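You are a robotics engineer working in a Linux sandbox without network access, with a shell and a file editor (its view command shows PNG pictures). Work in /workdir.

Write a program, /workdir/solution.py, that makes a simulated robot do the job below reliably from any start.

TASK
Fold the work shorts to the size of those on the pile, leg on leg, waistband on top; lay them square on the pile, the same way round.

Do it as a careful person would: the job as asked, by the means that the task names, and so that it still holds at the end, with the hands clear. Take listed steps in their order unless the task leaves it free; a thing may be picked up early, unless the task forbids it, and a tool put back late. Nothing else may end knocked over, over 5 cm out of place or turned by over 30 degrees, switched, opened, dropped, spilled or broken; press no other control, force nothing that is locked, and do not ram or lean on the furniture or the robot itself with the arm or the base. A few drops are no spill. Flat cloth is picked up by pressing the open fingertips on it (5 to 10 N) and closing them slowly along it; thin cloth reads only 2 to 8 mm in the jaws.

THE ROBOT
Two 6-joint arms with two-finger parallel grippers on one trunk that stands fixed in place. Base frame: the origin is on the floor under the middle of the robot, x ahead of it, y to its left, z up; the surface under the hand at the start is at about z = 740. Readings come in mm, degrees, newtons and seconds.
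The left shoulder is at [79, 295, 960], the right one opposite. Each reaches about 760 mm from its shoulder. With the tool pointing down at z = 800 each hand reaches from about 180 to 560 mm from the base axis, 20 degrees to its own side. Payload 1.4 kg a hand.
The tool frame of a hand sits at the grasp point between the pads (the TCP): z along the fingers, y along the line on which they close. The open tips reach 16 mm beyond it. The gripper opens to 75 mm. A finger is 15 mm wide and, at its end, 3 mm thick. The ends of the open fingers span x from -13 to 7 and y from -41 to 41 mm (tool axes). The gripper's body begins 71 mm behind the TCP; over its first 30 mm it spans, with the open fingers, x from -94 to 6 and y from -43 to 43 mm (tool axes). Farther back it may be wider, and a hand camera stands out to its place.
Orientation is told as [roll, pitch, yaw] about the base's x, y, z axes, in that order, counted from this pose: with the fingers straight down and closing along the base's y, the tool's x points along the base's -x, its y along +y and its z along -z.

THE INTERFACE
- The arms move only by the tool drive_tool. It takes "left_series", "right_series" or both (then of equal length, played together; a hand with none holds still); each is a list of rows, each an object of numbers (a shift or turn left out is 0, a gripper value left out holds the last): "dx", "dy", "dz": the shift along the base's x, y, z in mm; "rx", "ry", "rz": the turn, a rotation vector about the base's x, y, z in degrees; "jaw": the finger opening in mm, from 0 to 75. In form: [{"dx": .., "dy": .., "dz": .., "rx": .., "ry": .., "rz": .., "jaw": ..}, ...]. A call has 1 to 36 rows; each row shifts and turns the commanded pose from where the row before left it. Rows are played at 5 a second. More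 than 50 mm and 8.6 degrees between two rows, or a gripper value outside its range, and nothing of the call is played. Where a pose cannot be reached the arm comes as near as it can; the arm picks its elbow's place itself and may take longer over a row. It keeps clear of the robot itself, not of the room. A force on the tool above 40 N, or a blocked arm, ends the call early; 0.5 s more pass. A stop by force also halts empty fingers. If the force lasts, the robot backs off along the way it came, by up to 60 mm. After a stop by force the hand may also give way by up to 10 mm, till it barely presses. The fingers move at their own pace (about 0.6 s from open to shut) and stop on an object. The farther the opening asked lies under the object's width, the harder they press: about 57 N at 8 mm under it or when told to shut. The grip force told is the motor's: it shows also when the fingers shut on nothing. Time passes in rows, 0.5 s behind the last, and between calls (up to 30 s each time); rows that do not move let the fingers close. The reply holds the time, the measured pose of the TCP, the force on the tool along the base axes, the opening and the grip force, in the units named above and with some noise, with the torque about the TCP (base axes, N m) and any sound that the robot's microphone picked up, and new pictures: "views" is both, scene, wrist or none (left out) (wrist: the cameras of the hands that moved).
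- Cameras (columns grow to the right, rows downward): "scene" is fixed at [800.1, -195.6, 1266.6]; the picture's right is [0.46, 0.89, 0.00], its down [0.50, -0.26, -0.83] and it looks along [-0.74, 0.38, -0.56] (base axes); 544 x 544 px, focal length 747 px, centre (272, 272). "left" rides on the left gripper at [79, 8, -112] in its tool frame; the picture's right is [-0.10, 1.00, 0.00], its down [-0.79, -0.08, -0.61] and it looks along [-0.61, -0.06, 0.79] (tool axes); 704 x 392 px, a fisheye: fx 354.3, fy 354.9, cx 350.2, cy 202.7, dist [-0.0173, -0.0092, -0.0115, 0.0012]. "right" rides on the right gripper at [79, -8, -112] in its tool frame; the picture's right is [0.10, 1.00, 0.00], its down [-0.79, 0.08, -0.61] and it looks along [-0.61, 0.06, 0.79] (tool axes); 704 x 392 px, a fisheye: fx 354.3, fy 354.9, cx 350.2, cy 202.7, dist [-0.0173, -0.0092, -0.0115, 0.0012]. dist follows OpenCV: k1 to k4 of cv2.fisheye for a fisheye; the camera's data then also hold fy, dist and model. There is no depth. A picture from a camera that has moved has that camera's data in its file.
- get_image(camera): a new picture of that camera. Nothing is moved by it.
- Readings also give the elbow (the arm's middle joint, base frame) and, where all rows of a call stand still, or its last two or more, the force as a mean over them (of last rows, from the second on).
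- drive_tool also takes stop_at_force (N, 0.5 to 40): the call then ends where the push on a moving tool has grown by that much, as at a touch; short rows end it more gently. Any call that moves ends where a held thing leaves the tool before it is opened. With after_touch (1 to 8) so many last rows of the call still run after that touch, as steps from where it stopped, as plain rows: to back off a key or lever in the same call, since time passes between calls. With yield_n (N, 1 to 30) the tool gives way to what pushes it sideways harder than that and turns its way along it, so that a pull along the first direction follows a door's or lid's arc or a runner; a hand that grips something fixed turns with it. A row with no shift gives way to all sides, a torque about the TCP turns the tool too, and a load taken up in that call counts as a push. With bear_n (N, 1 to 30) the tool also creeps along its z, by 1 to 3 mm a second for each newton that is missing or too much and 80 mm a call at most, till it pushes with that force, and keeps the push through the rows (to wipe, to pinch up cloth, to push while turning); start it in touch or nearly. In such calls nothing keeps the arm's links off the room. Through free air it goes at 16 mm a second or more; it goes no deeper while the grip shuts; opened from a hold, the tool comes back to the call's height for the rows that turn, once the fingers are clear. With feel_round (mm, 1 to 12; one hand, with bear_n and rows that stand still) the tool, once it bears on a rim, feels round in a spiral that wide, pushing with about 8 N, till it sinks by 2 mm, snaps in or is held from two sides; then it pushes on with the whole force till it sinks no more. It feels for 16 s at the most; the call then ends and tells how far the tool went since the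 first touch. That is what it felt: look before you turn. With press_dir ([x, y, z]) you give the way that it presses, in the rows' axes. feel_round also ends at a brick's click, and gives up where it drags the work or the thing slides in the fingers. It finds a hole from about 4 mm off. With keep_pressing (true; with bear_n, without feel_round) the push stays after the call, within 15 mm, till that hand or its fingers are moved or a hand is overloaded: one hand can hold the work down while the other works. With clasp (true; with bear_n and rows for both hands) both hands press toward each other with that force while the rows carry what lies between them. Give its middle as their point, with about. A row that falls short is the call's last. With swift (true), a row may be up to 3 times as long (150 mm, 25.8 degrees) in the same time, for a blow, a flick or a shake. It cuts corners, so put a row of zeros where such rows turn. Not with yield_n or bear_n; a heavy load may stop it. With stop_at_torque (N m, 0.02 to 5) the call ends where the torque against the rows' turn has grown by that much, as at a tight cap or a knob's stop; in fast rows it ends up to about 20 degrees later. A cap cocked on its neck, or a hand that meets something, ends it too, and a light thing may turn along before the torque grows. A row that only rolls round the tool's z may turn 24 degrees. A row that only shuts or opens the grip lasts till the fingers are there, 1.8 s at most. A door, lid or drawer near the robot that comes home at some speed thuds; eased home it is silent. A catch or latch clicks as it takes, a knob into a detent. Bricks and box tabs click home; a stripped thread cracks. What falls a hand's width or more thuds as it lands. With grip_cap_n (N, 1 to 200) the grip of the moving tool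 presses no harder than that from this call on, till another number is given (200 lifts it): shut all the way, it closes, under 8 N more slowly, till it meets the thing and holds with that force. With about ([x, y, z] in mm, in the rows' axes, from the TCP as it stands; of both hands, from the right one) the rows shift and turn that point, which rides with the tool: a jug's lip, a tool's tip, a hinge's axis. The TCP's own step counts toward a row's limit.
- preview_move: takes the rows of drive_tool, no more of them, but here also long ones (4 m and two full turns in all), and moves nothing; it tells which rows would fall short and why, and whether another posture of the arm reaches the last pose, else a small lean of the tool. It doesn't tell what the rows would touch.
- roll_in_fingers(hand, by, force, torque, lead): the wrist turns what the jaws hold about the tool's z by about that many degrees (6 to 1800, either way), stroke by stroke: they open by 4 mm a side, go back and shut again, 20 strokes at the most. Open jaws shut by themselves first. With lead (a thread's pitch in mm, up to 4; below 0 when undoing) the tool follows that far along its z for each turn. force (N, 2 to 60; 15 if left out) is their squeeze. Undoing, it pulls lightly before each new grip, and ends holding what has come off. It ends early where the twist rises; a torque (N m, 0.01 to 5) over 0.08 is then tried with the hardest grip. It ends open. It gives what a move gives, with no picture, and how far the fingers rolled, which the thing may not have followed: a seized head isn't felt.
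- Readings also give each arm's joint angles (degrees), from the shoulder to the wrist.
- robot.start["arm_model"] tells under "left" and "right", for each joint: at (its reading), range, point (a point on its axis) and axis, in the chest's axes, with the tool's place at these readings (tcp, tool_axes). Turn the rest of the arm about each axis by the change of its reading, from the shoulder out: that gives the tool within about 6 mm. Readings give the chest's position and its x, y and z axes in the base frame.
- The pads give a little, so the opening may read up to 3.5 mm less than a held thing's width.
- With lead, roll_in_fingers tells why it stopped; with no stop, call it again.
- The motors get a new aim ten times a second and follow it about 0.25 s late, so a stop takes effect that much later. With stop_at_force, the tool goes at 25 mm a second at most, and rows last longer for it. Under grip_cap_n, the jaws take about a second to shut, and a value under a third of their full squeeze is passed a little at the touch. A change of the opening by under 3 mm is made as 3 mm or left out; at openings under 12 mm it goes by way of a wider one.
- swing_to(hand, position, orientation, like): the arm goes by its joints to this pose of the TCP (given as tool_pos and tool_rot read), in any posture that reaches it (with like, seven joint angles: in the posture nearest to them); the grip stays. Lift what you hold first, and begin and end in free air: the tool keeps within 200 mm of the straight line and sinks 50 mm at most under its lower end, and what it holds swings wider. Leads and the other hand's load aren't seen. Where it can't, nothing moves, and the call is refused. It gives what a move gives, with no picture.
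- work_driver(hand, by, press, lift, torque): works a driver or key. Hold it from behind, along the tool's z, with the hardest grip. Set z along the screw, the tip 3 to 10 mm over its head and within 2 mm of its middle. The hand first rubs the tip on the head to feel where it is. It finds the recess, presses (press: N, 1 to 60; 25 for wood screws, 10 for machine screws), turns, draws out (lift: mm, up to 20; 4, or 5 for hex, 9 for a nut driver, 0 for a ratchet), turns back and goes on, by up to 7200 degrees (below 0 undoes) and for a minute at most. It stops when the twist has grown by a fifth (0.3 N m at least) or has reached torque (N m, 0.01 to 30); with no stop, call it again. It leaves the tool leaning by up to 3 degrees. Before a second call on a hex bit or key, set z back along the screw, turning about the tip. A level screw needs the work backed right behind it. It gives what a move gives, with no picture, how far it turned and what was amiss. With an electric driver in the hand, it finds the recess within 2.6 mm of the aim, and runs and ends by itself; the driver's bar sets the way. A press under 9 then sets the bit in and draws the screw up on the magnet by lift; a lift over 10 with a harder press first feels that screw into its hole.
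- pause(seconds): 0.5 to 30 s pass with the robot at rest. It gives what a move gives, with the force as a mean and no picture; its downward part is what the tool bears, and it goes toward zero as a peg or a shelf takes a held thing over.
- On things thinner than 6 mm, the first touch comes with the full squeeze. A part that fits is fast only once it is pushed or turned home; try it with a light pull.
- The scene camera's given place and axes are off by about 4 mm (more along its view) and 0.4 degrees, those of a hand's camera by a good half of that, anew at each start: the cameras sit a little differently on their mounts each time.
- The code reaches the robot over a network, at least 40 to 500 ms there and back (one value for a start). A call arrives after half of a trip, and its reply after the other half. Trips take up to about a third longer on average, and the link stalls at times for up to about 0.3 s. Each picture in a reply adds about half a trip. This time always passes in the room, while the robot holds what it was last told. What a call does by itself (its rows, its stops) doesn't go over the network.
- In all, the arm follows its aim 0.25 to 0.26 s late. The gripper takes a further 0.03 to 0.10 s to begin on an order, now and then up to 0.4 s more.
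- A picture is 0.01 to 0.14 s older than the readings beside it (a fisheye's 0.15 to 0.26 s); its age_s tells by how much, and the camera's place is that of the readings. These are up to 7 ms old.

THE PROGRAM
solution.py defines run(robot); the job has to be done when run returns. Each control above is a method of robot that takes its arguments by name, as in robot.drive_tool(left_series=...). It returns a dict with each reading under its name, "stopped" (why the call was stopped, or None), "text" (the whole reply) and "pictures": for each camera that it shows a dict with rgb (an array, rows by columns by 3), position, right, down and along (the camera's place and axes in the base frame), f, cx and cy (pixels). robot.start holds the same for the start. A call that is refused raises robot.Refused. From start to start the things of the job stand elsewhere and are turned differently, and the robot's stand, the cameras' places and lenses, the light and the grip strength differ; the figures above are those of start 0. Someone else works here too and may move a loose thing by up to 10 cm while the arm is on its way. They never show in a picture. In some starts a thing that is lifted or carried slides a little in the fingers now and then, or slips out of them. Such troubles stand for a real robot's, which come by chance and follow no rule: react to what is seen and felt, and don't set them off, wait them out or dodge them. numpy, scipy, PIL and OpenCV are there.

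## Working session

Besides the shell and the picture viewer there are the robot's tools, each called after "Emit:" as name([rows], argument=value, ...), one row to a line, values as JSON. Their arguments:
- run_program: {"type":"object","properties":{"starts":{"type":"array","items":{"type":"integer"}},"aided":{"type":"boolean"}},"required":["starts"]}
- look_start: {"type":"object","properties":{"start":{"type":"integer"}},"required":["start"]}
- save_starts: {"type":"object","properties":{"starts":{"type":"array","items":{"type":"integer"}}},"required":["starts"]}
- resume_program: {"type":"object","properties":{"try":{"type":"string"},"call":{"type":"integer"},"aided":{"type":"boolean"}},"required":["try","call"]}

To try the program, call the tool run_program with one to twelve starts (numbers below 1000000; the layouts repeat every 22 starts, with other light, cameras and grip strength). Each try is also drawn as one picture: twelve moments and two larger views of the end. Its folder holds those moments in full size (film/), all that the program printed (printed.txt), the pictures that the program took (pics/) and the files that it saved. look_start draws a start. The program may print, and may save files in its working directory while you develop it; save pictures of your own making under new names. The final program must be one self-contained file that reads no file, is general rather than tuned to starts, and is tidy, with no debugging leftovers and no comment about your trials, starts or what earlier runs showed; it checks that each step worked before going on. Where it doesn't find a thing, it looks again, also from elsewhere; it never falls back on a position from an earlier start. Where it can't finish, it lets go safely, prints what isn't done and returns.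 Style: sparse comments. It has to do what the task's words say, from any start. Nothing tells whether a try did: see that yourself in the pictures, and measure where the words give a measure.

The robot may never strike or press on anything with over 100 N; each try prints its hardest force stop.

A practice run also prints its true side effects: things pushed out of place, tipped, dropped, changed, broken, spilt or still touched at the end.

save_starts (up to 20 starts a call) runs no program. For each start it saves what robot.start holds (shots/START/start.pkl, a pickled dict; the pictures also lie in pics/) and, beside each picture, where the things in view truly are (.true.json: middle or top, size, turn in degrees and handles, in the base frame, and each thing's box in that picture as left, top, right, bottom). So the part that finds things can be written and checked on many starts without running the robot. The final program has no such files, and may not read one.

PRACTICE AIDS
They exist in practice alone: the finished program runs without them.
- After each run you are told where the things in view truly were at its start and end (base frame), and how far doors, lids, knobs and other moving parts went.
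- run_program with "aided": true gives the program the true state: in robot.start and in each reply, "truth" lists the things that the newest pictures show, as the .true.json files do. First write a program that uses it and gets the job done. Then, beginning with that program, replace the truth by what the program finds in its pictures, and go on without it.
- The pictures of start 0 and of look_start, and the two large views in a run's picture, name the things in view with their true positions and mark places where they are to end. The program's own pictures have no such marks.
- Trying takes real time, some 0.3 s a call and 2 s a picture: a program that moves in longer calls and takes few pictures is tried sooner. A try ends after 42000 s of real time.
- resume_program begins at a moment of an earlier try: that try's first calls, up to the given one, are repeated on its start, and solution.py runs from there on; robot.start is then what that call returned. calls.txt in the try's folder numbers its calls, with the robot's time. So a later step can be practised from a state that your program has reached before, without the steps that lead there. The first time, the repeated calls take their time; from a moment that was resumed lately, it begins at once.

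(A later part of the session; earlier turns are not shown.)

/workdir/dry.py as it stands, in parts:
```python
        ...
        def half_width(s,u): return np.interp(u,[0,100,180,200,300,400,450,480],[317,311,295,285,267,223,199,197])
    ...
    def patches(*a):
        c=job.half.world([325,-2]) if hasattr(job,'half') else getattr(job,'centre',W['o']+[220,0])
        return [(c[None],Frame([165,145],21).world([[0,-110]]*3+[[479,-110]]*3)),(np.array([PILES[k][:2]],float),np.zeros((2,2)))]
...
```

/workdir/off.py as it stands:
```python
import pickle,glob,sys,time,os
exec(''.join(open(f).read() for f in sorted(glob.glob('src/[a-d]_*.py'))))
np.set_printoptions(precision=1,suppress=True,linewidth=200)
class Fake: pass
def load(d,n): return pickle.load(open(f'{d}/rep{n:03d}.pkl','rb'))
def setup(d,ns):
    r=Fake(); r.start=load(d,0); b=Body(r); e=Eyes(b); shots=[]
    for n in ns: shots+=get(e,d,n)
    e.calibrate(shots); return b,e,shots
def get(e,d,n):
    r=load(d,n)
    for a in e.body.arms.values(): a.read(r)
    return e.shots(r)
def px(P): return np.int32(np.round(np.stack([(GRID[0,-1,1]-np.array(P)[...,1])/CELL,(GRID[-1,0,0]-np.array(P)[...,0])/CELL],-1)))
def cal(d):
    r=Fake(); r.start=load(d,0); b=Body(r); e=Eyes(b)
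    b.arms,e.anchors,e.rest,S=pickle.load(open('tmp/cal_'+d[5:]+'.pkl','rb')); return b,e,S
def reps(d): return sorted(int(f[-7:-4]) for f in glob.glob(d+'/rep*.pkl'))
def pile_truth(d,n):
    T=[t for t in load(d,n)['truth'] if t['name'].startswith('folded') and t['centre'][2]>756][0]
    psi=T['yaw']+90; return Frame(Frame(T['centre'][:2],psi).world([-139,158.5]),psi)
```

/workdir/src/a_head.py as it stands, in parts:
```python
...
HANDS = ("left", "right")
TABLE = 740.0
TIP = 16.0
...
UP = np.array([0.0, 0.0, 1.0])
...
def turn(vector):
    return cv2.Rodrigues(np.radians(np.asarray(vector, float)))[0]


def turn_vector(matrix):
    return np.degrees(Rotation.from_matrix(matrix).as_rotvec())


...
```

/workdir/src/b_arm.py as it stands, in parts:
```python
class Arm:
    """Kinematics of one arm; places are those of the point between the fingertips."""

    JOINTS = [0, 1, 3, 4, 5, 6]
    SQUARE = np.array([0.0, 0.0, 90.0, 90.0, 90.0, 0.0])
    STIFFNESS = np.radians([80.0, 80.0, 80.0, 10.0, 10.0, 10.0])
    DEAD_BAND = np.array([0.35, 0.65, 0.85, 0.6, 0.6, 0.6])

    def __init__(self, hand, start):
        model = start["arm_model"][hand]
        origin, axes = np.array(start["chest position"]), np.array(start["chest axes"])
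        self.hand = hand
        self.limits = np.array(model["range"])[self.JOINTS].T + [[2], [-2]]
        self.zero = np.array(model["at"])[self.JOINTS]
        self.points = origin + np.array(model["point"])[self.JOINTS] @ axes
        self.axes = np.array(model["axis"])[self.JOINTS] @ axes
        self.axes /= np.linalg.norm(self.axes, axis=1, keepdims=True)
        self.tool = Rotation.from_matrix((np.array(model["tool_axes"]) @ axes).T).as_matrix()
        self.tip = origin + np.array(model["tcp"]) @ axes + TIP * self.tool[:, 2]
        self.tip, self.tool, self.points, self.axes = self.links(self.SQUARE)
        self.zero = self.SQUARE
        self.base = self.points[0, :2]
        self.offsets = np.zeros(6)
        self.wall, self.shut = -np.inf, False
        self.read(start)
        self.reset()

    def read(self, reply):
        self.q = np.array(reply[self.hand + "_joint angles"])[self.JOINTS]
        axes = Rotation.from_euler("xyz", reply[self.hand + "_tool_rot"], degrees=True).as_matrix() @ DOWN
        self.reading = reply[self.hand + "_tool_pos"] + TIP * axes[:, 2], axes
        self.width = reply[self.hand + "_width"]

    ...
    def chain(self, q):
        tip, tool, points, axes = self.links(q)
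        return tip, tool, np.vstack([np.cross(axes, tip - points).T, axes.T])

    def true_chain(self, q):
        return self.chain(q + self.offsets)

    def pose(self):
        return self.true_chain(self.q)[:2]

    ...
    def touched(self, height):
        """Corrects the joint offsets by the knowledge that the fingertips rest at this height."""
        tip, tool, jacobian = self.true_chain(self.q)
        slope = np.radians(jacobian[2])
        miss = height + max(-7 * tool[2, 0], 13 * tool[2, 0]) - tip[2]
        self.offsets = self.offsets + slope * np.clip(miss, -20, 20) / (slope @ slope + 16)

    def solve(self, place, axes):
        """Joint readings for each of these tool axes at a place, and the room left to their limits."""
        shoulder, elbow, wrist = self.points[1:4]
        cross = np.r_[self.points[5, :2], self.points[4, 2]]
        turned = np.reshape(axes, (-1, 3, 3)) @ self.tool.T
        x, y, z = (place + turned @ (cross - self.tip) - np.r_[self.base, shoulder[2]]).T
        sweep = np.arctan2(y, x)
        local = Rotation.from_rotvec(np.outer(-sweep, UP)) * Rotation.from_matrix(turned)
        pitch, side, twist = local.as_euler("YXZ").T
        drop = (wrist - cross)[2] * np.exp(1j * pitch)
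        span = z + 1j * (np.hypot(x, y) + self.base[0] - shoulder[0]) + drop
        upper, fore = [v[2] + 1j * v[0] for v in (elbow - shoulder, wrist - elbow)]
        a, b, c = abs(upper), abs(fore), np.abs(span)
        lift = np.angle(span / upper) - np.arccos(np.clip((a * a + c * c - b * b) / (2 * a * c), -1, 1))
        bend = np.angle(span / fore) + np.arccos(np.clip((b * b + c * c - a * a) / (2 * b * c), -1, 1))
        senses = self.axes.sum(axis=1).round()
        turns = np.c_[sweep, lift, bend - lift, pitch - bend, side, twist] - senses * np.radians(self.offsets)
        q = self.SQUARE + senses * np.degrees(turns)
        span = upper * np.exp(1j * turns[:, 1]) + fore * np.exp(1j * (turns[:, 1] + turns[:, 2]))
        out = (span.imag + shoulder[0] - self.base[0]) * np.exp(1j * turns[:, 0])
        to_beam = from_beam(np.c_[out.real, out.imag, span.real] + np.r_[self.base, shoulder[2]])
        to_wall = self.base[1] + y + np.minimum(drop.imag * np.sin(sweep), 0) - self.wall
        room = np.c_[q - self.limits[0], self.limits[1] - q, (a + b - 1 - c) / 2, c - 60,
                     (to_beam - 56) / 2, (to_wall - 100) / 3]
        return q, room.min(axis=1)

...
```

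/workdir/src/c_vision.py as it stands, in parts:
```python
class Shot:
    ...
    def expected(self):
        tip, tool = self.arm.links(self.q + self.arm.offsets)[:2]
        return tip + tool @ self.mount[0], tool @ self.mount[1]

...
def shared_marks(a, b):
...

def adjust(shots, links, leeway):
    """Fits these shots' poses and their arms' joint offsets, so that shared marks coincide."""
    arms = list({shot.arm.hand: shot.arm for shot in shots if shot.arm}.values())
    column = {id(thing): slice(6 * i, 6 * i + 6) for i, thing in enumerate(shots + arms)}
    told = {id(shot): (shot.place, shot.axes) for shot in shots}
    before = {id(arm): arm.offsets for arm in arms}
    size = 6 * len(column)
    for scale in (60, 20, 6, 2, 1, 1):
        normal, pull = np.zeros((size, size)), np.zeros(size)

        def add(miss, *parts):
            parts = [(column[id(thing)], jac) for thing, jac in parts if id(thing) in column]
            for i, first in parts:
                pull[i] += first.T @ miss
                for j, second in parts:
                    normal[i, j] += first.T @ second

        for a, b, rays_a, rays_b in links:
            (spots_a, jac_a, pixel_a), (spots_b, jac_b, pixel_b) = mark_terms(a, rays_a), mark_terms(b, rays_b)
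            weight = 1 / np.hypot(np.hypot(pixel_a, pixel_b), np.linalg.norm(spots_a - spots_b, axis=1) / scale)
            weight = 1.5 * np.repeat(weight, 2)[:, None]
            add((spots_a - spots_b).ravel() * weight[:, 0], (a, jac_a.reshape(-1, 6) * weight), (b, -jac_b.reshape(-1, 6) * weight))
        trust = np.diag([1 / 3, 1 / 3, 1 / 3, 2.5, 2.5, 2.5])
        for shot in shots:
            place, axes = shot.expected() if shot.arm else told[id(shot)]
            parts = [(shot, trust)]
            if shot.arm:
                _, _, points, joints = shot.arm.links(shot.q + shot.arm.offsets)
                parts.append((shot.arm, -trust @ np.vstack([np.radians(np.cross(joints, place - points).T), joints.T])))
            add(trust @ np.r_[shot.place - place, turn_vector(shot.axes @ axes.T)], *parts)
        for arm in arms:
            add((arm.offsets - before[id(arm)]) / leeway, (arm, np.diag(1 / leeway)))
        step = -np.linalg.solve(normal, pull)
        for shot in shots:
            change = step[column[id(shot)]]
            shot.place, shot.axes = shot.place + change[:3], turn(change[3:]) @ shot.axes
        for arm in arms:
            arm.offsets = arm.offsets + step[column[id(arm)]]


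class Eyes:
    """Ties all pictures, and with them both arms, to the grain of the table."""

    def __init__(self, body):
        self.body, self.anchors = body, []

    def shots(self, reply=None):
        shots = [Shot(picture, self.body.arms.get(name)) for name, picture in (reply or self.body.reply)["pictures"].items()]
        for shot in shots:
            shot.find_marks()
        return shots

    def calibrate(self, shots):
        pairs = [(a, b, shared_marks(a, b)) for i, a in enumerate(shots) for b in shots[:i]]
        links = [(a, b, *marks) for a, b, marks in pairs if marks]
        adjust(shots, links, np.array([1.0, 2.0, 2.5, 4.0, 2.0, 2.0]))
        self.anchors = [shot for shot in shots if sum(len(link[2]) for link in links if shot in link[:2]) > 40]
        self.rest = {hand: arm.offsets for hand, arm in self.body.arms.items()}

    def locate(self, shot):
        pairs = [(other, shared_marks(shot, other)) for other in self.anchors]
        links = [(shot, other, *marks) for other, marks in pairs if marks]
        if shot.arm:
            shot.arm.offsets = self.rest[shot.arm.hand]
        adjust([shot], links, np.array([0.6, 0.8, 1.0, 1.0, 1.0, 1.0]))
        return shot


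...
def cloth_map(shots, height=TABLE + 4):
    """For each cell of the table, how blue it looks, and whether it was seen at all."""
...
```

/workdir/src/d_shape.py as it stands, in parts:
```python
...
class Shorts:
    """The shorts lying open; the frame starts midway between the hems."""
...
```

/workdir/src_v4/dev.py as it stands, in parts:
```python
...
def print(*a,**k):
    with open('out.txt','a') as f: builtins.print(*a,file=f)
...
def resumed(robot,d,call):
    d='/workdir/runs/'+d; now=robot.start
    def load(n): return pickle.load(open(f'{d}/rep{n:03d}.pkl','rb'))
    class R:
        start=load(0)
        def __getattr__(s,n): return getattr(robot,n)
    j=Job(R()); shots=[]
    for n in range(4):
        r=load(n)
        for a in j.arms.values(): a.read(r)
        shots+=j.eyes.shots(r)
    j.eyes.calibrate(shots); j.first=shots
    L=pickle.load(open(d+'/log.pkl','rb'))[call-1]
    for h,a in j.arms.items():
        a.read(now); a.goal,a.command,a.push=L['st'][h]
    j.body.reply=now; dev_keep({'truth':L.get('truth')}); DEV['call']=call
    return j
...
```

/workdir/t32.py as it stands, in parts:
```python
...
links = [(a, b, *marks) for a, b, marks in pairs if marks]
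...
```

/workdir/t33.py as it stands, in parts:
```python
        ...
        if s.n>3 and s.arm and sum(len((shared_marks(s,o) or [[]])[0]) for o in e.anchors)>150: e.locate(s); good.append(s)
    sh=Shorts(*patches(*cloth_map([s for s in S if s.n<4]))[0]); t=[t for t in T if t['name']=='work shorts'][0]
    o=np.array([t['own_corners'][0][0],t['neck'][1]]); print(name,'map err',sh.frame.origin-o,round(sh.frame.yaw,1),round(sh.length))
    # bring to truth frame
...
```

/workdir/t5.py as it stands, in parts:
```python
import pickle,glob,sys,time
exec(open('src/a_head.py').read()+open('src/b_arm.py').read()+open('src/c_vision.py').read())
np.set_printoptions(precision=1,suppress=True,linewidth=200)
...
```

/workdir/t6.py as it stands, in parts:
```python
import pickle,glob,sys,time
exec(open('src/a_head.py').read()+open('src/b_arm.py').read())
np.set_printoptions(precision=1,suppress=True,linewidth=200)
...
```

```bash
cd /workdir && cat > t34.py <<'E'
exec(open('off.py').read())
# camera poses from marks only (weak priors), in the truth frame
src=open('src/c_vision.py').read()
exec(src[src.index('def adjust'):src.index('class Eyes')].replace('trust = np.diag([1 / 3, 1 / 3, 1 / 3, 2.5, 2.5, 2.5])','trust = 0.1*np.diag([1 / 3, 1 / 3, 1 / 3, 2.5, 2.5, 2.5])').replace('    size = 6','    leeway=leeway*10\n    size = 6'))
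for f in sys.argv[1:]:
    arms,S,T=pickle.load(open(f,'rb'))
    class B: pass
    b=B(); b.arms=arms; e=Eyes(b); e.calibrate([s for s in S if s.n<4])
    good=[s for s in e.anchors if s.arm]
    for s in S:
        if s.n>3 and s.arm and sum(len((shared_marks(s,o) or [[]])[0]) for o in e.anchors)>150: e.locate(s); good.append(s)
    sh=Shorts(*patches(*cloth_map([s for s in S if s.n<4 and s.arm]))[0]); t=[t for t in T if t['name']=='work shorts'][0]
    o=np.array([t['own_corners'][0][0],t['neck'][1]]); print(f,'map err',sh.frame.origin-o,round(sh.frame.yaw,1),round(sh.length),round(sh.half_width(40),1))
    Rz=turn([0,0,-sh.frame.yaw]); k=(478.5+2*315)/(sh.length+2*sh.half_width(40)); out={}
    for h,a in arms.items():
        out[h]=a,[(s.n,s.q,s.mount,k*Rz@(s.place-np.r_[sh.frame.origin,TABLE])+np.r_[o,TABLE],Rz@s.axes) for s in good if s.arm is a]
    pickle.dump(out,open(f.replace('all_','cam_'),'wb'))
E
(python3 t34.py tmp/all_021_* > tmp/d1.txt & python3 t34.py tmp/all_020_* > tmp/d2.txt; wait); cat tmp/d1.txt | head -12; cat > t35.py <<'E'
exec(open('off.py').read())
X=[]
for f in sorted(glob.glob('tmp/cam_*')):
    for h,(a,G) in pickle.load(open(f,'rb')).items():
        if len(G)<7: continue
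        def res(x,use):
            y=np.zeros(20); y[use]=x; out=[]; B=turn(y[9:12])
            for n,q,m,p,R in G:
                tip,tool=a.links(q+y[:6])[:2]
                c=B@(tip+tool@m[0]-a.points[0])+a.points[0]+y[6:9]
                out+=[(p-c)/2,2*turn_vector(R@(B@tool@m[1]).T)]
            return np.r_[np.concatenate(out),x*0.02]
        F=[least_squares(res,np.zeros(k),args=(list(range(k)),)) for k in (6,9,12)]
        x=F[1].x; q0=G[0][1]; tcp=lambda q:(lambda t:t[0]-TIP*t[1][:,2])(a.links(q))
        print(f[8:-4],h[0],len(G),[round(k.cost) for k in F],x[:6],x[6:],'home',tcp(q0)-tcp(q0+x[:6]),'rot',F[2].x[9:])
        X.append((h,a,x,q0))
pickle.dump(X,open('tmp/X.pkl','wb'))
E
python3 t35.py
```

```text
tmp/all_021_start132.pkl map err [50.  11.1] -0.0 408 269.0
tmp/all_021_start133.pkl map err [52.5 -3. ] -0.3 399 262.4
tmp/all_021_start135.pkl map err [38.  4.] -0.0 414 272.5
tmp/all_021_start137.pkl map err [ 3.9 72.9] 1.4 374 246.6
tmp/all_021_start141.pkl map err [26.5 -4. ] 0.2 418 274.9
tmp/all_021_start142.pkl map err [ 29.2 -16.8] -0.2 426 280.0
020_start110 l 10 [134, 45, 34] [-0.8  0.1  1.8 -6.2 -1.7 -1.8] [-18.9  -0.3   9.4] home [-18.    3.1  10.5] rot [ 1.2 -1.4  0.2]
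020_start110 r 16 [180, 105, 81] [ 0.2 -0.3  0.2 -2.2 -0.9  1.1] [-9.3 -3.   1.5] home [-2.9 -9.6 -0.3] rot [-0.7 -0.8  0.2]
020_start111 l 15 [75, 58, 48] [-0.5  0.4  0.9 -2.4 -1.4 -1. ] [-6.8  1.   8.1] home [-3.9  4.3  6.2] rot [ 0.7 -0.9  0.2]
020_start111 r 20 [105, 88, 83] [ 0.8 -0.2  1.  -2.   2.3 -0.2] [-4.6  2.6  3.3] home [-4.5  1.5  4.5] rot [-0.3 -0.4  0.4]
020_start113 l 10 [45, 42, 27] [-0.6  0.7  2.  -2.7 -1.4  1.9] [-1.5  1.2 11.5] home [-1.3  3.3 12.2] rot [ 0.7 -1.5  0.3]
020_start113 r 14 [141, 124, 116] [ 0.1  0.2  1.3 -0.8 -0.4  5.5] [ 4.  -3.6  3.1] home [ 3.2 -4.8  6.4] rot [-0.4 -0.7  0.1]
020_start115 l 11 [74, 52, 49] [-1.   0.3  2.8 -1.7 -3.2  2.4] [ 6.6  5.2 11.9] home [ 4.   4.2 11.1] rot [ 0.6 -0.6  0.5]
020_start115 r 15 [142, 110, 97] [ 0.1  0.2  1.9 -0.5 -0.2  0.8] [7.3 0.8 2.6] home [ 6.3 -0.5  8.1] rot [-0.6 -0.9  0.1]
020_start116 l 10 [93, 63, 52] [ 0.2 -0.5  4.8 -6.9  1.4 -3.5] [ -5.6 -10.4  17. ] home [-6.6 -5.3 19.4] rot [ 1.1 -1.6 -0.3]
020_start116 r 16 [121, 100, 97] [ 0.8 -0.7  1.2 -0.1  1.7  3.2] [ 5.7 -0.9 -1.5] home [3.3 1.8 2. ] rot [-0.1 -0.4  0.4]
020_start117 l 8 [70, 18, 15] [ 0.3 -0.2  2.7  1.  -0.4 -0.1] [16.5  1.1  5.8] home [16.2 -6.6  8.1] rot [ 0.3 -1.3 -0.1]
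020_start117 r 13 [65, 52, 44] [ 0.2 -0.1  0.6  0.9  0.2  3. ] [ 5.8 -2.1 -0.7] home [ 6.7 -0.7  1.2] rot [-0.7 -0.1  0.2]
020_start119 l 12 [111, 68, 61] [-0.1  0.   1.5  0.9 -1.4  1.5] [10.   5.7  8.4] home [ 9.  -2.8  4.6] rot [ 0.3 -1.5  0.1]
020_start119 r 15 [139, 131, 120] [ 0.4  0.4  1.5 -0.7  2.   1.7] [2.7 1.9 5. ] home [1.1 3.6 8.3] rot [-0.4 -0.9  0.2]
020_start124 l 9 [44, 29, 29] [ 0.4 -0.   0.9 -3.   1.   1.7] [-9.1  3.1  8.1] home [-7.9  4.8  5.5] rot [ 0.  -0.1 -0.2]
020_start124 r 13 [37, 33, 26] [-0.3 -0.1  0.6  0.2 -1.3 -1.3] [ 3.  -0.9  0.5] home [ 3.6 -0.3  0.9] rot [-0.4 -0.8 -0.1]
020_start127 l 11 [71, 24, 20] [-0.3 -0.   2.  -6.  -1.3  2.6] [-15.6   2.    9.7] home [-12.5  12.1   9.9] rot [ 0.6 -1.4  0.1]
020_start127 r 16 [122, 64, 44] [ 0.1  0.1  0.6 -2.3  0.7 -4.5] [-8.8  4.3  3.2] home [-7.2  0.7  4.5] rot [-0.2 -1.3  0.1]
020_start129 l 9 [30, 29, 27] [-0.2 -0.1  1.7 -2.2 -1.2 -0.6] [-0.3  0.2  8.9] home [0.  2.8 6.7] rot [ 0.3 -0.9  0.1]
020_start129 r 12 [202, 84, 79] [-0.4 -0.2  2.6 -7.3 -0.3  0.2] [-19.2   2.5  10. ] home [-16.6  -8.8  12.9] rot [-0.6 -0.5 -0.2]
021_start132 l 10 [135, 32, 26] [-0.4 -0.  -0.5 -3.8 -1.7 -2. ] [-19.8   1.9   2.6] home [-17.7   4.5   0.3] rot [ 0.9 -1.   0.1]
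021_start132 r 16 [184, 93, 69] [-0.1 -0.4  1.  -2.8 -0.9  0.6] [-10.6  -2.7   2.4] home [-3.5 -7.1  2.7] rot [-0.7 -0.7  0. ]
021_start133 l 11 [30, 20, 18] [-0.4  0.2  1.2 -3.  -1.5 -0.8] [-6.9  2.9  7.8] home [-5.1  5.4  6.8] rot [ 0.5 -0.8  0.2]
021_start133 r 15 [65, 43, 39] [ 0.4 -0.1  0.9 -2.   2.  -0.5] [-6.1  2.8  0.4] home [-6.4  1.3  4.6] rot [-0.3 -0.5  0.2]
021_start135 l 9 [23, 19, 17] [-0.5  0.2  0.6 -0.9 -1.4  2.1] [-0.1  4.8  5.6] home [-0.3  3.6  3.3] rot [ 0.2 -0.9  0.2]
021_start135 r 13 [65, 58, 54] [-0.2  0.   0.5  0.6 -0.4  4.4] [ 2.9 -3.5 -0.1] home [ 3.9 -1.7  1.1] rot [-0.5 -0.2 -0.1]
021_start137 l 9 [36, 16, 15] [-0.7 -0.1  3.  -1.1 -3.   2.2] [ 7.6  4.  11.5] home [8.3 1.5 9.5] rot [ 0.3 -0.4  0.4]
021_start137 r 13 [103, 80, 68] [-0.1  0.3  0.7  0.6 -0.1  0.4] [6.7 1.4 1.1] home [5.4 2.1 3.5] rot [-0.4 -1.2  0. ]
021_start141 l 12 [72, 30, 26] [ 0.  -0.3  0.9  1.7 -0.9  1.4] [11.5  4.7  2.5] home [10.1 -4.1  0.6] rot [ 0.1 -1.2 -0. ]
021_start141 r 13 [42, 40, 34] [ 0.7  0.2 -0.8  1.7  2.1  2.2] [ 3.2 -1.2 -0.8] home [ 3.2  2.2 -3. ] rot [-0.4 -1.   0.4]
021_start142 l 9 [54, 44, 39] [ 0.2  0.3  3.5 -3.4 -0.2  7.8] [ 2.8  5.  15.1] home [ 0.8  7.1 16.9] rot [ 0.4 -1.3 -0.1]
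021_start142 r 14 [102, 75, 51] [ 0.5 -0.1  1.8 -3.6  1.5  3.2] [-7.  -2.6  6.3] home [-7.  -2.9  9.2] rot [-0.5 -1.4  0.3]Traceback (most recent call last):
  File "/workdir/t34.py", line 13, in <module>
    o=np.array([t['own_corners'][0][0],t['neck'][1]]); print(f,'map err',sh.frame.origin-o,round(sh.frame.yaw,1),round(sh.length),round(sh.half_width(40),1))
                                                                         ^^^^^^^^
AttributeError: 'Shorts' object has no attribute 'frame'
Traceback (most recent call last):
  File "/workdir/t34.py", line 12, in <module>
    sh=Shorts(*patches(*cloth_map([s for s in S if s.n<4 and s.arm]))[0]); t=[t for t in T if t['name']=='work shorts'][0]
               ~~~~~~~~~~~~~~~~~~~~~~~~~~~~~~~~~~~~~~~~~~~~~~~~~~~~~~^^^
IndexError: list index out of range
```

```bash
cd /workdir && sed -i 's/trust = 0.1\*/trust = 0.25*/; s/leeway\*10/leeway*4/' t34.py && (python3 t34.py tmp/all_021_* > tmp/d1.txt & python3 t34.py tmp/all_020_* > tmp/d2.txt; wait); python3 t35.py | tail -14; cat > t36.py <<'E'
exec(open('off.py').read())
X=pickle.load(open('tmp/X.pkl','rb'))
for hand in HANDS:
    def res(p):
        out=[]
        for h,a,x,q0 in X:
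            if h!=hand: continue
            tcp=lambda q:(lambda t:t[0]-TIP*t[1][:,2])(a.links(q))
            q=np.r_[p[:4],90,0]
            out.append(tcp(q)-tcp(q+x[:6])+p[4:]-x[6:])
        return np.concatenate(out)
    f=least_squares(res,[0,15,90,75,0,0,0]); a=[x[1] for x in X if x[0]==hand][0]
    print(hand,f.x,f.fun.reshape(-1,3).std(0),a.links(np.r_[f.x[:4],90,0])[0])
    for p in ([0,15,90,75,0,0,0],[0,25,100,55,0,0,0],[0,0,90,90,0,0,0],[0,20,85,75,0,0,0]): r=res(np.array(p,float)).reshape(-1,3); print(p,r.mean(0),r.std(0))
E
python3 t36.py
```

```text
021_start142 l 9 [57, 46, 41] [ 0.3  0.2  3.1 -2.9 -0.2  7.8] [ 4.2  4.9 11.7] home [ 1.5  7.2 14.5] rot [ 0.4 -1.2 -0.2]
021_start142 r 14 [98, 76, 54] [ 0.3 -0.2  1.9 -3.6  1.5  3.1] [-7.1 -0.3  5. ] home [-6.8 -1.6  9.1] rot [-0.5 -1.3  0.2]
021_start144 l 12 [43, 29, 23] [ 0.1  0.5  2.  -1.1 -0.2 -1.9] [ 6.4 -0.7 10.2] home [ 4.8 -2.  10.1] rot [ 0.5 -1.5 -0.2]
021_start144 r 12 [820, 139, 138] [ 1.3 -0.1 -5.  15.6 -2.   0.2] [ 38.5  -7.9 -35.5] home [ 43.8  25.9 -29.4] rot [-0.1  0.1  0.7]
021_start146 l 9 [42, 32, 31] [ 0.1  0.4  1.1 -3.6  0.8  1.5] [-7.4 -1.4  5.2] home [-10.1   2.6   8.8] rot [ 0.3 -0.4 -0. ]
021_start146 r 14 [94, 86, 74] [-0.3 -0.3  1.5 -0.5 -1.4 -1.4] [ 2.8 -0.2  5.4] home [5.1 0.2 3.7] rot [-0.5 -0.8 -0.1]
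021_start147 l 9 [44, 27, 22] [-0.7  0.4  1.4 -0.2 -0.6  0.8] [ 8.4 -2.2  5. ] home [ 3.2 -4.1  7.1] rot [ 0.3 -1.3  0.3]
021_start147 r 14 [61, 46, 36] [-0.4 -0.3  1.5 -3.1 -1.2 -1.6] [-5.7  0.6  3.5] home [-5.2 -2.1  5.8] rot [-0.6 -0.6 -0.1]
021_start148 l 9 [28, 20, 18] [ 0.8 -0.2  1.8 -0.6  1.7 -2.2] [ 5.4 -2.4  6.6] home [ 4.6 -5.8  6.8] rot [-0.  -0.9 -0.4]
021_start148 r 13 [84, 56, 41] [ 0.1 -0.3  0.8 -2.4 -0.4  0.8] [-7.  -2.  -1.9] home [-4.7 -5.8  2.7] rot [-0.5 -1.2  0.2]
021_start149 l 11 [74, 23, 18] [-0.2  0.4  1.3 -5.8 -1.7  2.6] [-16.8   3.5   7.5] home [-16.5  11.1   9.8] rot [ 0.7 -1.5  0.1]
021_start149 r 18 [167, 100, 53] [-0.   0.4  0.5 -2.6  0.7 -4.1] [-8.9  4.6  4.9] home [-8.4  0.2  5.7] rot [-0.4 -1.6  0.1]
021_start150 l 11 [77, 26, 22] [ 0.8 -0.4  1.6  1.9  2.2 -1.3] [14.4 -5.1 -0.5] home [  9.6 -13.2   4. ] rot [ 0.4 -1.  -0.4]
021_start150 r 14 [75, 55, 47] [ 0.4  0.1  0.4 -1.9  1.2 -0.3] [-7.7  0.9  3.6] home [-6.3 -0.2  3.4] rot [-0.4 -1.   0.3]
left [ 0.1 17.1 99.4 62.1 -0.8 -1.  -0.3] [1.3 1.7 1.7] [365.8 299.4 899.1]
[0, 15, 90, 75, 0, 0, 0] [-0.9  1.1  0.6] [1.5 1.7 1.7]
[0, 25, 100, 55, 0, 0, 0] [2. 1. 0.] [1.5 1.7 1.6]
[0, 0, 90, 90, 0, 0, 0] [-3.2  1.3  0.3] [2.4 1.8 1.7]
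[0, 20, 85, 75, 0, 0, 0] [-0.9  1.   0.6] [1.5 1.7 1.8]
right [ 4.2 21.4 96.2 61.5 -1.5  0.7 -1.9] [1.2 1.  1.9] [ 380.5 -276.4  888.6]
[0, 15, 90, 75, 0, 0, 0] [ 0.9 -0.7  2.1] [1.6 1.2 1.9]
[0, 25, 100, 55, 0, 0, 0] [ 1.8 -0.8  1.7] [1.7 1.3 1.8]
[0, 0, 90, 90, 0, 0, 0] [ 0.2 -0.4  2.2] [2.9 1.3 1.8]
[0, 20, 85, 75, 0, 0, 0] [ 0.9 -0.7  2. ] [1.6 1.2 1.9]
```

```bash
cd /workdir && cat > t37.py <<'E'
exec(open('off.py').read())
REF=np.array([0,20,95,65,90,0.])
rows=[];ys=[];blocks=[]
def torque(a,q):
    tip,tool,P,A=a.links(q); M=[(P[2],1.0,2),(P[3],0.8,3),(tip-130*tool[:,2]-40*tool[:,0],0.8,6)]
    return np.array([-sum(m*9.81*np.cross(A[j],p-P[j])[2]/1000 for p,m,k in M if j<k) for j in range(6)])
def model(a,q,m,o,g):
    t=torque(a,q); tr=torque(a,REF)
    sag=lambda t:np.r_[0,g[:4]*t[1:5],0]+np.r_[0,0,0,g[4]*np.tanh(t[3]/.1),g[5]*np.tanh(t[4]/.1),0]
    tcp=lambda q:(lambda t:t[0]-TIP*t[1][:,2])(a.links(q))
    tip,tool=a.links(q+o+sag(t))[:2]
    return tip+tcp(REF)-tcp(REF+o+sag(tr))+tool@m[0]+g[6:9],tool@m[1]
D=[]
for f in sorted(glob.glob('tmp/cam_*')):
    for h,(a,G) in pickle.load(open(f,'rb')).items():
        if len(G)>6: D.append((f,h,a,G))
def res(a,G,o,g):
    out=[]
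    for n,q,m,p,R in G:
        c,A=model(a,q,m,o[:6],g); out+=[(p-c-np.r_[o[6:8],0])/2,2*turn_vector(R@A.T)]
    return np.r_[np.concatenate(out),o[6:8]/2]
g=np.zeros(9); N=0; b=0; R0=[]
for f,h,a,G in D:
    fit=least_squares(lambda o:res(a,G,o,g),np.zeros(8)); o=fit.x; r=fit.fun; J=fit.jac
    K=np.array([(res(a,G,o,g+1e-3*e)-r)/1e-3 for e in np.eye(9)]).T
    K=K-J@np.linalg.lstsq(J,K,rcond=None)[0]; rows.append(K); ys.append(r); R0.append(r[:-2].reshape(-1,6))
K=np.vstack(rows); y=np.concatenate(ys); print('base',y@y,np.vstack(R0).std(0)*[2,2,2,.5,.5,.5])
np.set_printoptions(precision=3)
for use in ([0,1,2,3],[0,1,2,3,4,5],[6,7,8],list(range(9)),[0,1,8],[0,1,4,8]):
    x=-np.linalg.lstsq(K[:,use],y,rcond=None)[0]; r=y+K[:,use]@x; print(use,x,r@r)
a=D[0][2]; print(torque(a,REF),torque(a,np.array([70,82,38,-10,100,-55.])))
E
python3 t37.py
```

```text
base 6170.657726386399 [2.4 2.5 2.6 0.5 0.7 0.8]
[0, 1, 2, 3] [ 0.102 -0.015  1.087  1.   ] 5777.946077276338
[0, 1, 2, 3, 4, 5] [  0.104  -0.12    2.063 -12.506  -0.306   2.118] 5598.736948981819
[6, 7, 8] [-1.029 -0.057 -1.293] 5940.689232755265
[0, 1, 2, 3, 4, 5, 6, 7, 8] [  0.086  -0.536   2.464 -11.745  -0.32    1.892  -0.643  -0.123  -1.094] 5483.2126275446335
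[0, 1, 8] [ 0.086  0.2   -0.913] 5795.964565315219
[0, 1, 4, 8] [ 0.08   0.001  0.191 -1.045] 5750.964622825838
[-0.     6.154  3.851 -0.031  0.    -0.   ] [-0.    11.384  4.716  0.915 -0.033  0.025]
```

```bash
cd /workdir && python3 - <<'E'
B='src/b_arm.py'; s=open(B).read()
def sub(a,b):
    global s
    assert a in s,a; s=s.replace(a,b,1)
sub('''    STIFFNESS =''','''    MIDDLE = np.array([0.0, 20.0, 95.0, 65.0, 90.0, 0.0])
    STIFFNESS =''')
sub("        self.offsets = np.zeros(6)\n","        self.set_offsets(np.zeros(6))\n")
sub('''    def read(self, reply):''','''    def set_offsets(self, offsets):
        """Errors of the joint readings; the tool's place reads true in the middle of the arm's range."""
        (p0, r0, _), (p1, r1, _) = self.chain(self.MIDDLE), self.chain(self.MIDDLE + offsets)
        self.offsets, self.shift = offsets, p0 - p1 - TIP * (r0 - r1)[:, 2]

    def read(self, reply):''')
sub('''        return self.chain(q + self.offsets)
''','''        """The true pose at these readings, and how it changes with the offsets."""
        tip, tool, jacobian = self.chain(q + self.offsets)
        jacobian[:3] -= self.middle_jacobian
        return tip + self.shift, tool, jacobian
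''')
sub("        self.set_offsets(np.zeros(6))\n","        self.middle_jacobian = self.chain(self.MIDDLE)[2][:3]\n        self.set_offsets(np.zeros(6))\n")
sub('''        self.offsets = self.offsets + slope * np.clip(miss, -20, 20) / (slope @ slope + 16)
''','''        self.shift = self.shift + np.clip(0.75 * miss, -12, 12) * UP
''')
sub('''        tip, tool, jacobian = self.true_chain(self.q)
        slope = np.radians(jacobian[2])
''','''        tip, tool = self.pose()
''')
sub("Corrects the joint offsets by","Corrects the pose by")
sub("(place + turned @","(place - self.shift + turned @")
open(B,'w').write(s)
B='src/c_vision.py'; s=open(B).read()
sub("self.arm.links(self.q + self.arm.offsets)[:2]","self.arm.true_chain(self.q)[:2]")
sub('''                _, _, points, joints = shot.arm.links(shot.q + shot.arm.offsets)
                parts.append((shot.arm, -trust @ np.vstack([np.radians(np.cross(joints, place - points).T), joints.T])))
''','''                tip, _, jacobian = shot.arm.true_chain(shot.q)
                jacobian[:3] = np.radians(jacobian[:3] + np.cross(jacobian[3:].T, place - tip).T)
                parts.append((shot.arm, -trust @ jacobian))
''')
sub("arm.offsets = arm.offsets + step[column[id(arm)]]","arm.set_offsets(arm.offsets + step[column[id(arm)]])")
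sub("shot.arm.offsets = self.rest[shot.arm.hand]","shot.arm.set_offsets(self.rest[shot.arm.hand])")
open(B,'w').write(s)
E
cat > t38.py <<'E'
exec(open('off.py').read())
src=open('src/c_vision.py').read()
exec(src[src.index('class Eyes'):src.index('CELL = ')].replace('[1.0, 2.0, 2.5, 4.0, 2.0, 2.0]',os.environ.get('L','[1.0, 2.0, 2.5, 4.0, 2.0, 2.0]')))
E=[];Z=[]
for f in sorted(glob.glob('tmp/all_*')):
    arms,S,T=pickle.load(open(f,'rb'))
    for a in arms.values(): a.middle_jacobian=a.chain(a.MIDDLE)[2][:3]; a.set_offsets(np.zeros(6))
    class B: pass
    b=B(); b.arms=arms; e=Eyes(b); e.calibrate([s for s in S if s.n<4])
    sh=Shorts(*patches(*cloth_map([s for s in S if s.n<4]))[0]); t=[t for t in T if t['name']=='work shorts'][0]
    o=np.array([t['own_corners'][0][0],t['neck'][1]]); E.append([*(sh.frame.origin-o),sh.frame.yaw,sh.length])
    z=[]
    for l in pickle.load(open('runs/'+f[8:-4]+'/log.pkl','rb')):
        for h,rows in l['series'].items():
            if len(rows)==5 and rows[-1].get('jaw')==0:
                a=arms[h]; a.read(l); tip,tool=a.pose(); z.append(h[0]+str(round(tip[2]-TABLE-max(-7*tool[2,0],13*tool[2,0]))))
    print(f[8:-4],np.array(E[-1]),len(e.anchors),*e.rest.values(),*z)
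print(np.mean(E,0),np.std(E,0)*[1,1,10,1])
E
(python3 t38.py > tmp/d1.txt & L='[0.7,0.6,2.0,5.0,2.0,3.0]' python3 t38.py > tmp/d2.txt; wait); tail -1 tmp/d1.txt; cat tmp/d2.txt
```

```text
[ -1.7  -0.1  -0.  480.2] [1.6 1.3 2.  1.9]
020_start110 [ -0.4  -1.1  -0.2 480.6] 10 [-0.1 -0.1  0.2 -4.2 -1.4 -1.3] [ 0.3 -0.1 -1.7 -0.5 -0.9  1.8] r4 r5 l4 l3 r4
020_start111 [ -2.1  -0.   -0.  478.1] 10 [-0.   0.1 -1.2  0.2 -1.1 -0.5] [ 0.7 -0.2 -0.7 -0.6  2.1 -0. ] l0 r3 r2 l2 l2 r5 l-1 r3
020_start113 [ -3.   -1.1  -0.2 480. ] 10 [-0.2  0.1 -0.4  0.3 -1.2  2.2] [ 0.3 -0.1 -0.4  1.3 -0.3  6. ] r2 r2 l5 l0 r3
020_start115 [ -2.  -2.  -0. 481.] 10 [-0.3  0.1 -0.3  2.  -2.9  2.8] [ 0.2 -0.2  0.2  1.7 -0.2  1.1] r2 r2 l2 l2 r5 l-2 r5
020_start116 [ -4.7   2.1   0.2 483.7] 10 [ 0.6 -0.2 -0.3 -1.9  1.7 -3.1] [ 0.9 -0.1 -0.6  1.3  1.8  3.6] r0 r-1 l1 l0 r1
020_start117 [  0.   0.  -0. 481.] 10 [-0.  -0.1  0.8  3.1 -0.3 -0.6] [ 0.3 -0.1  0.2  1.4  0.3  3.3] r2 r1 l5 l1 r3
020_start119 [ -1.6   0.1  -0.2 478.6] 10 [ 0.3  0.  -0.1  2.9 -1.2  1.5] [ 0.5 -0.1  0.2  1.1  2.   2.5] l-1 r1 r2 l-1 l1 r2
020_start120 [ -1.   -0.2  -0.2 482. ] 10 [-0.1  0.4  0.5  0.1 -0.2  6.8] [ 0.5  0.1 -0.6 -1.6  1.4  4.1]
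020_start124 [ -0.   -0.1  -0.  478. ] 10 [ 0.4 -0.1 -2.4  0.6  1.1  1.7] [-0.  -0.   0.4 -0.  -1.5 -0.9] r2 r2 l3 l-3 r4
020_start127 [ -2.5   2.3  -0.2 478.7] 10 [-0.1 -0.1 -0.  -3.5 -1.2  2.5] [ 0.2 -0.  -1.6 -0.2  0.8 -4. ] l2 r5 r7 l8 l4 r4
020_start129 [ -3.9  -0.   -0.  483.9] 10 [-0.1  0.1 -0.1 -0.2 -1.1 -0.6] [ 0.3  0.1  0.1 -5.1 -0.2  1.3] r3 r3 l3 l2 r4
020_start130 [ -2.    0.9  -0.  479. ] 10 [-0.3 -0.1  1.1  2.6 -2.7  3.1] [ 0.4 -0.2 -1.3  3.   1.2  2.7] r2 r-1 l-2 l2 r3
021_start132 [ -0.9   1.2  -0.2 477.1] 10 [-0.  -0.1 -1.3 -2.9 -1.5 -1.8] [ 0.1 -0.2 -2.1  0.  -0.8  1.4] r5 r5 l6 l-1 r5
021_start133 [ -2.  -0.  -0. 481.] 10 [-0.2 -0.1 -0.4 -0.7 -1.3 -0.9] [ 0.4 -0.3  0.  -1.2  1.9 -0.3] l1 r3 r3 l3 l1 r4
021_start135 [ -0.   -0.   -0.  476.1] 10 [-0.3  0.  -1.2  1.3 -1.3  2.3] [ 0.1 -0.1 -0.3  1.5 -0.4  5.1] r2 r1 l4 l-2 r4
021_start137 [ -1.9   0.1  -0.4 480.7] 10 [-0.3  0.3  0.8  0.9 -2.9  2.2] [-0.  -0.2 -0.5  2.3 -0.1  1.1] r1 r0 l4 l4 r4
021_start141 [  1.9   1.   -0.  477.1] 10 [ 0.  -0.1  0.9  2.  -0.8  1.1] [ 0.2 -0.  -0.2  1.1  1.9  1.9] l2 r2 r1 l-1 l2 r2
021_start142 [ -4.    1.9  -0.  481. ] 10 [ 0.3  0.1 -0.5  1.5 -0.1  7.7] [ 0.2  0.  -1.1 -0.9  1.1  3.5] r3 r2 l2 l1 r5
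021_start144 [  1.1  -3.    0.6 480.2] 8 [-0.4  0.1  0.2  1.1  0.  -1.7] [ 0.3 -0.4 -0.2 11.1 -1.9 -1.3] r-2 r0 r0 l0 l-1 r-3
021_start146 [ -2.   -0.1  -0.  481. ] 10 [ 0.3  0.   0.5 -2.2  1.   1.6] [ 0.3 -0.1 -1.1  1.5 -1.5 -0.3] r1 r0 l3 l2 r3
021_start147 [ -3.3  -0.8  -0.2 481.6] 10 [-0.3  0.1  0.8  1.  -0.5  1.1] [ 0.  -0.1 -0.7 -1.1 -1.3 -0.7] r2 r2 l1 l2 r4
021_start148 [ -0.5  -1.8  -0.2 480.7] 10 [ 0.5  0.   0.1  1.2  1.6 -2.5] [ 0.2 -0.1 -0.3 -1.3 -0.5  1.1] r4 r3 l0 l0 r5
021_start149 [ -2.8   1.1  -0.2 480.5] 10 [-0.1  0.1  0.3 -4.4 -1.5  2.6] [ 0.3 -0.  -1.5 -0.4  0.7 -3.4] l2 r5 r7 l6 l5 r4
021_start150 [  0.   1.  -0. 480.] 10 [ 0.5 -0.   0.6  2.9  2.3 -1.7] [ 0.3 -0.  -0.3 -1.3  1.1  0. ] l1 r3 r2 l3 l1 r3
[ -1.6   0.1  -0.1 480.1] [1.6 1.3 1.8 1.9]
```

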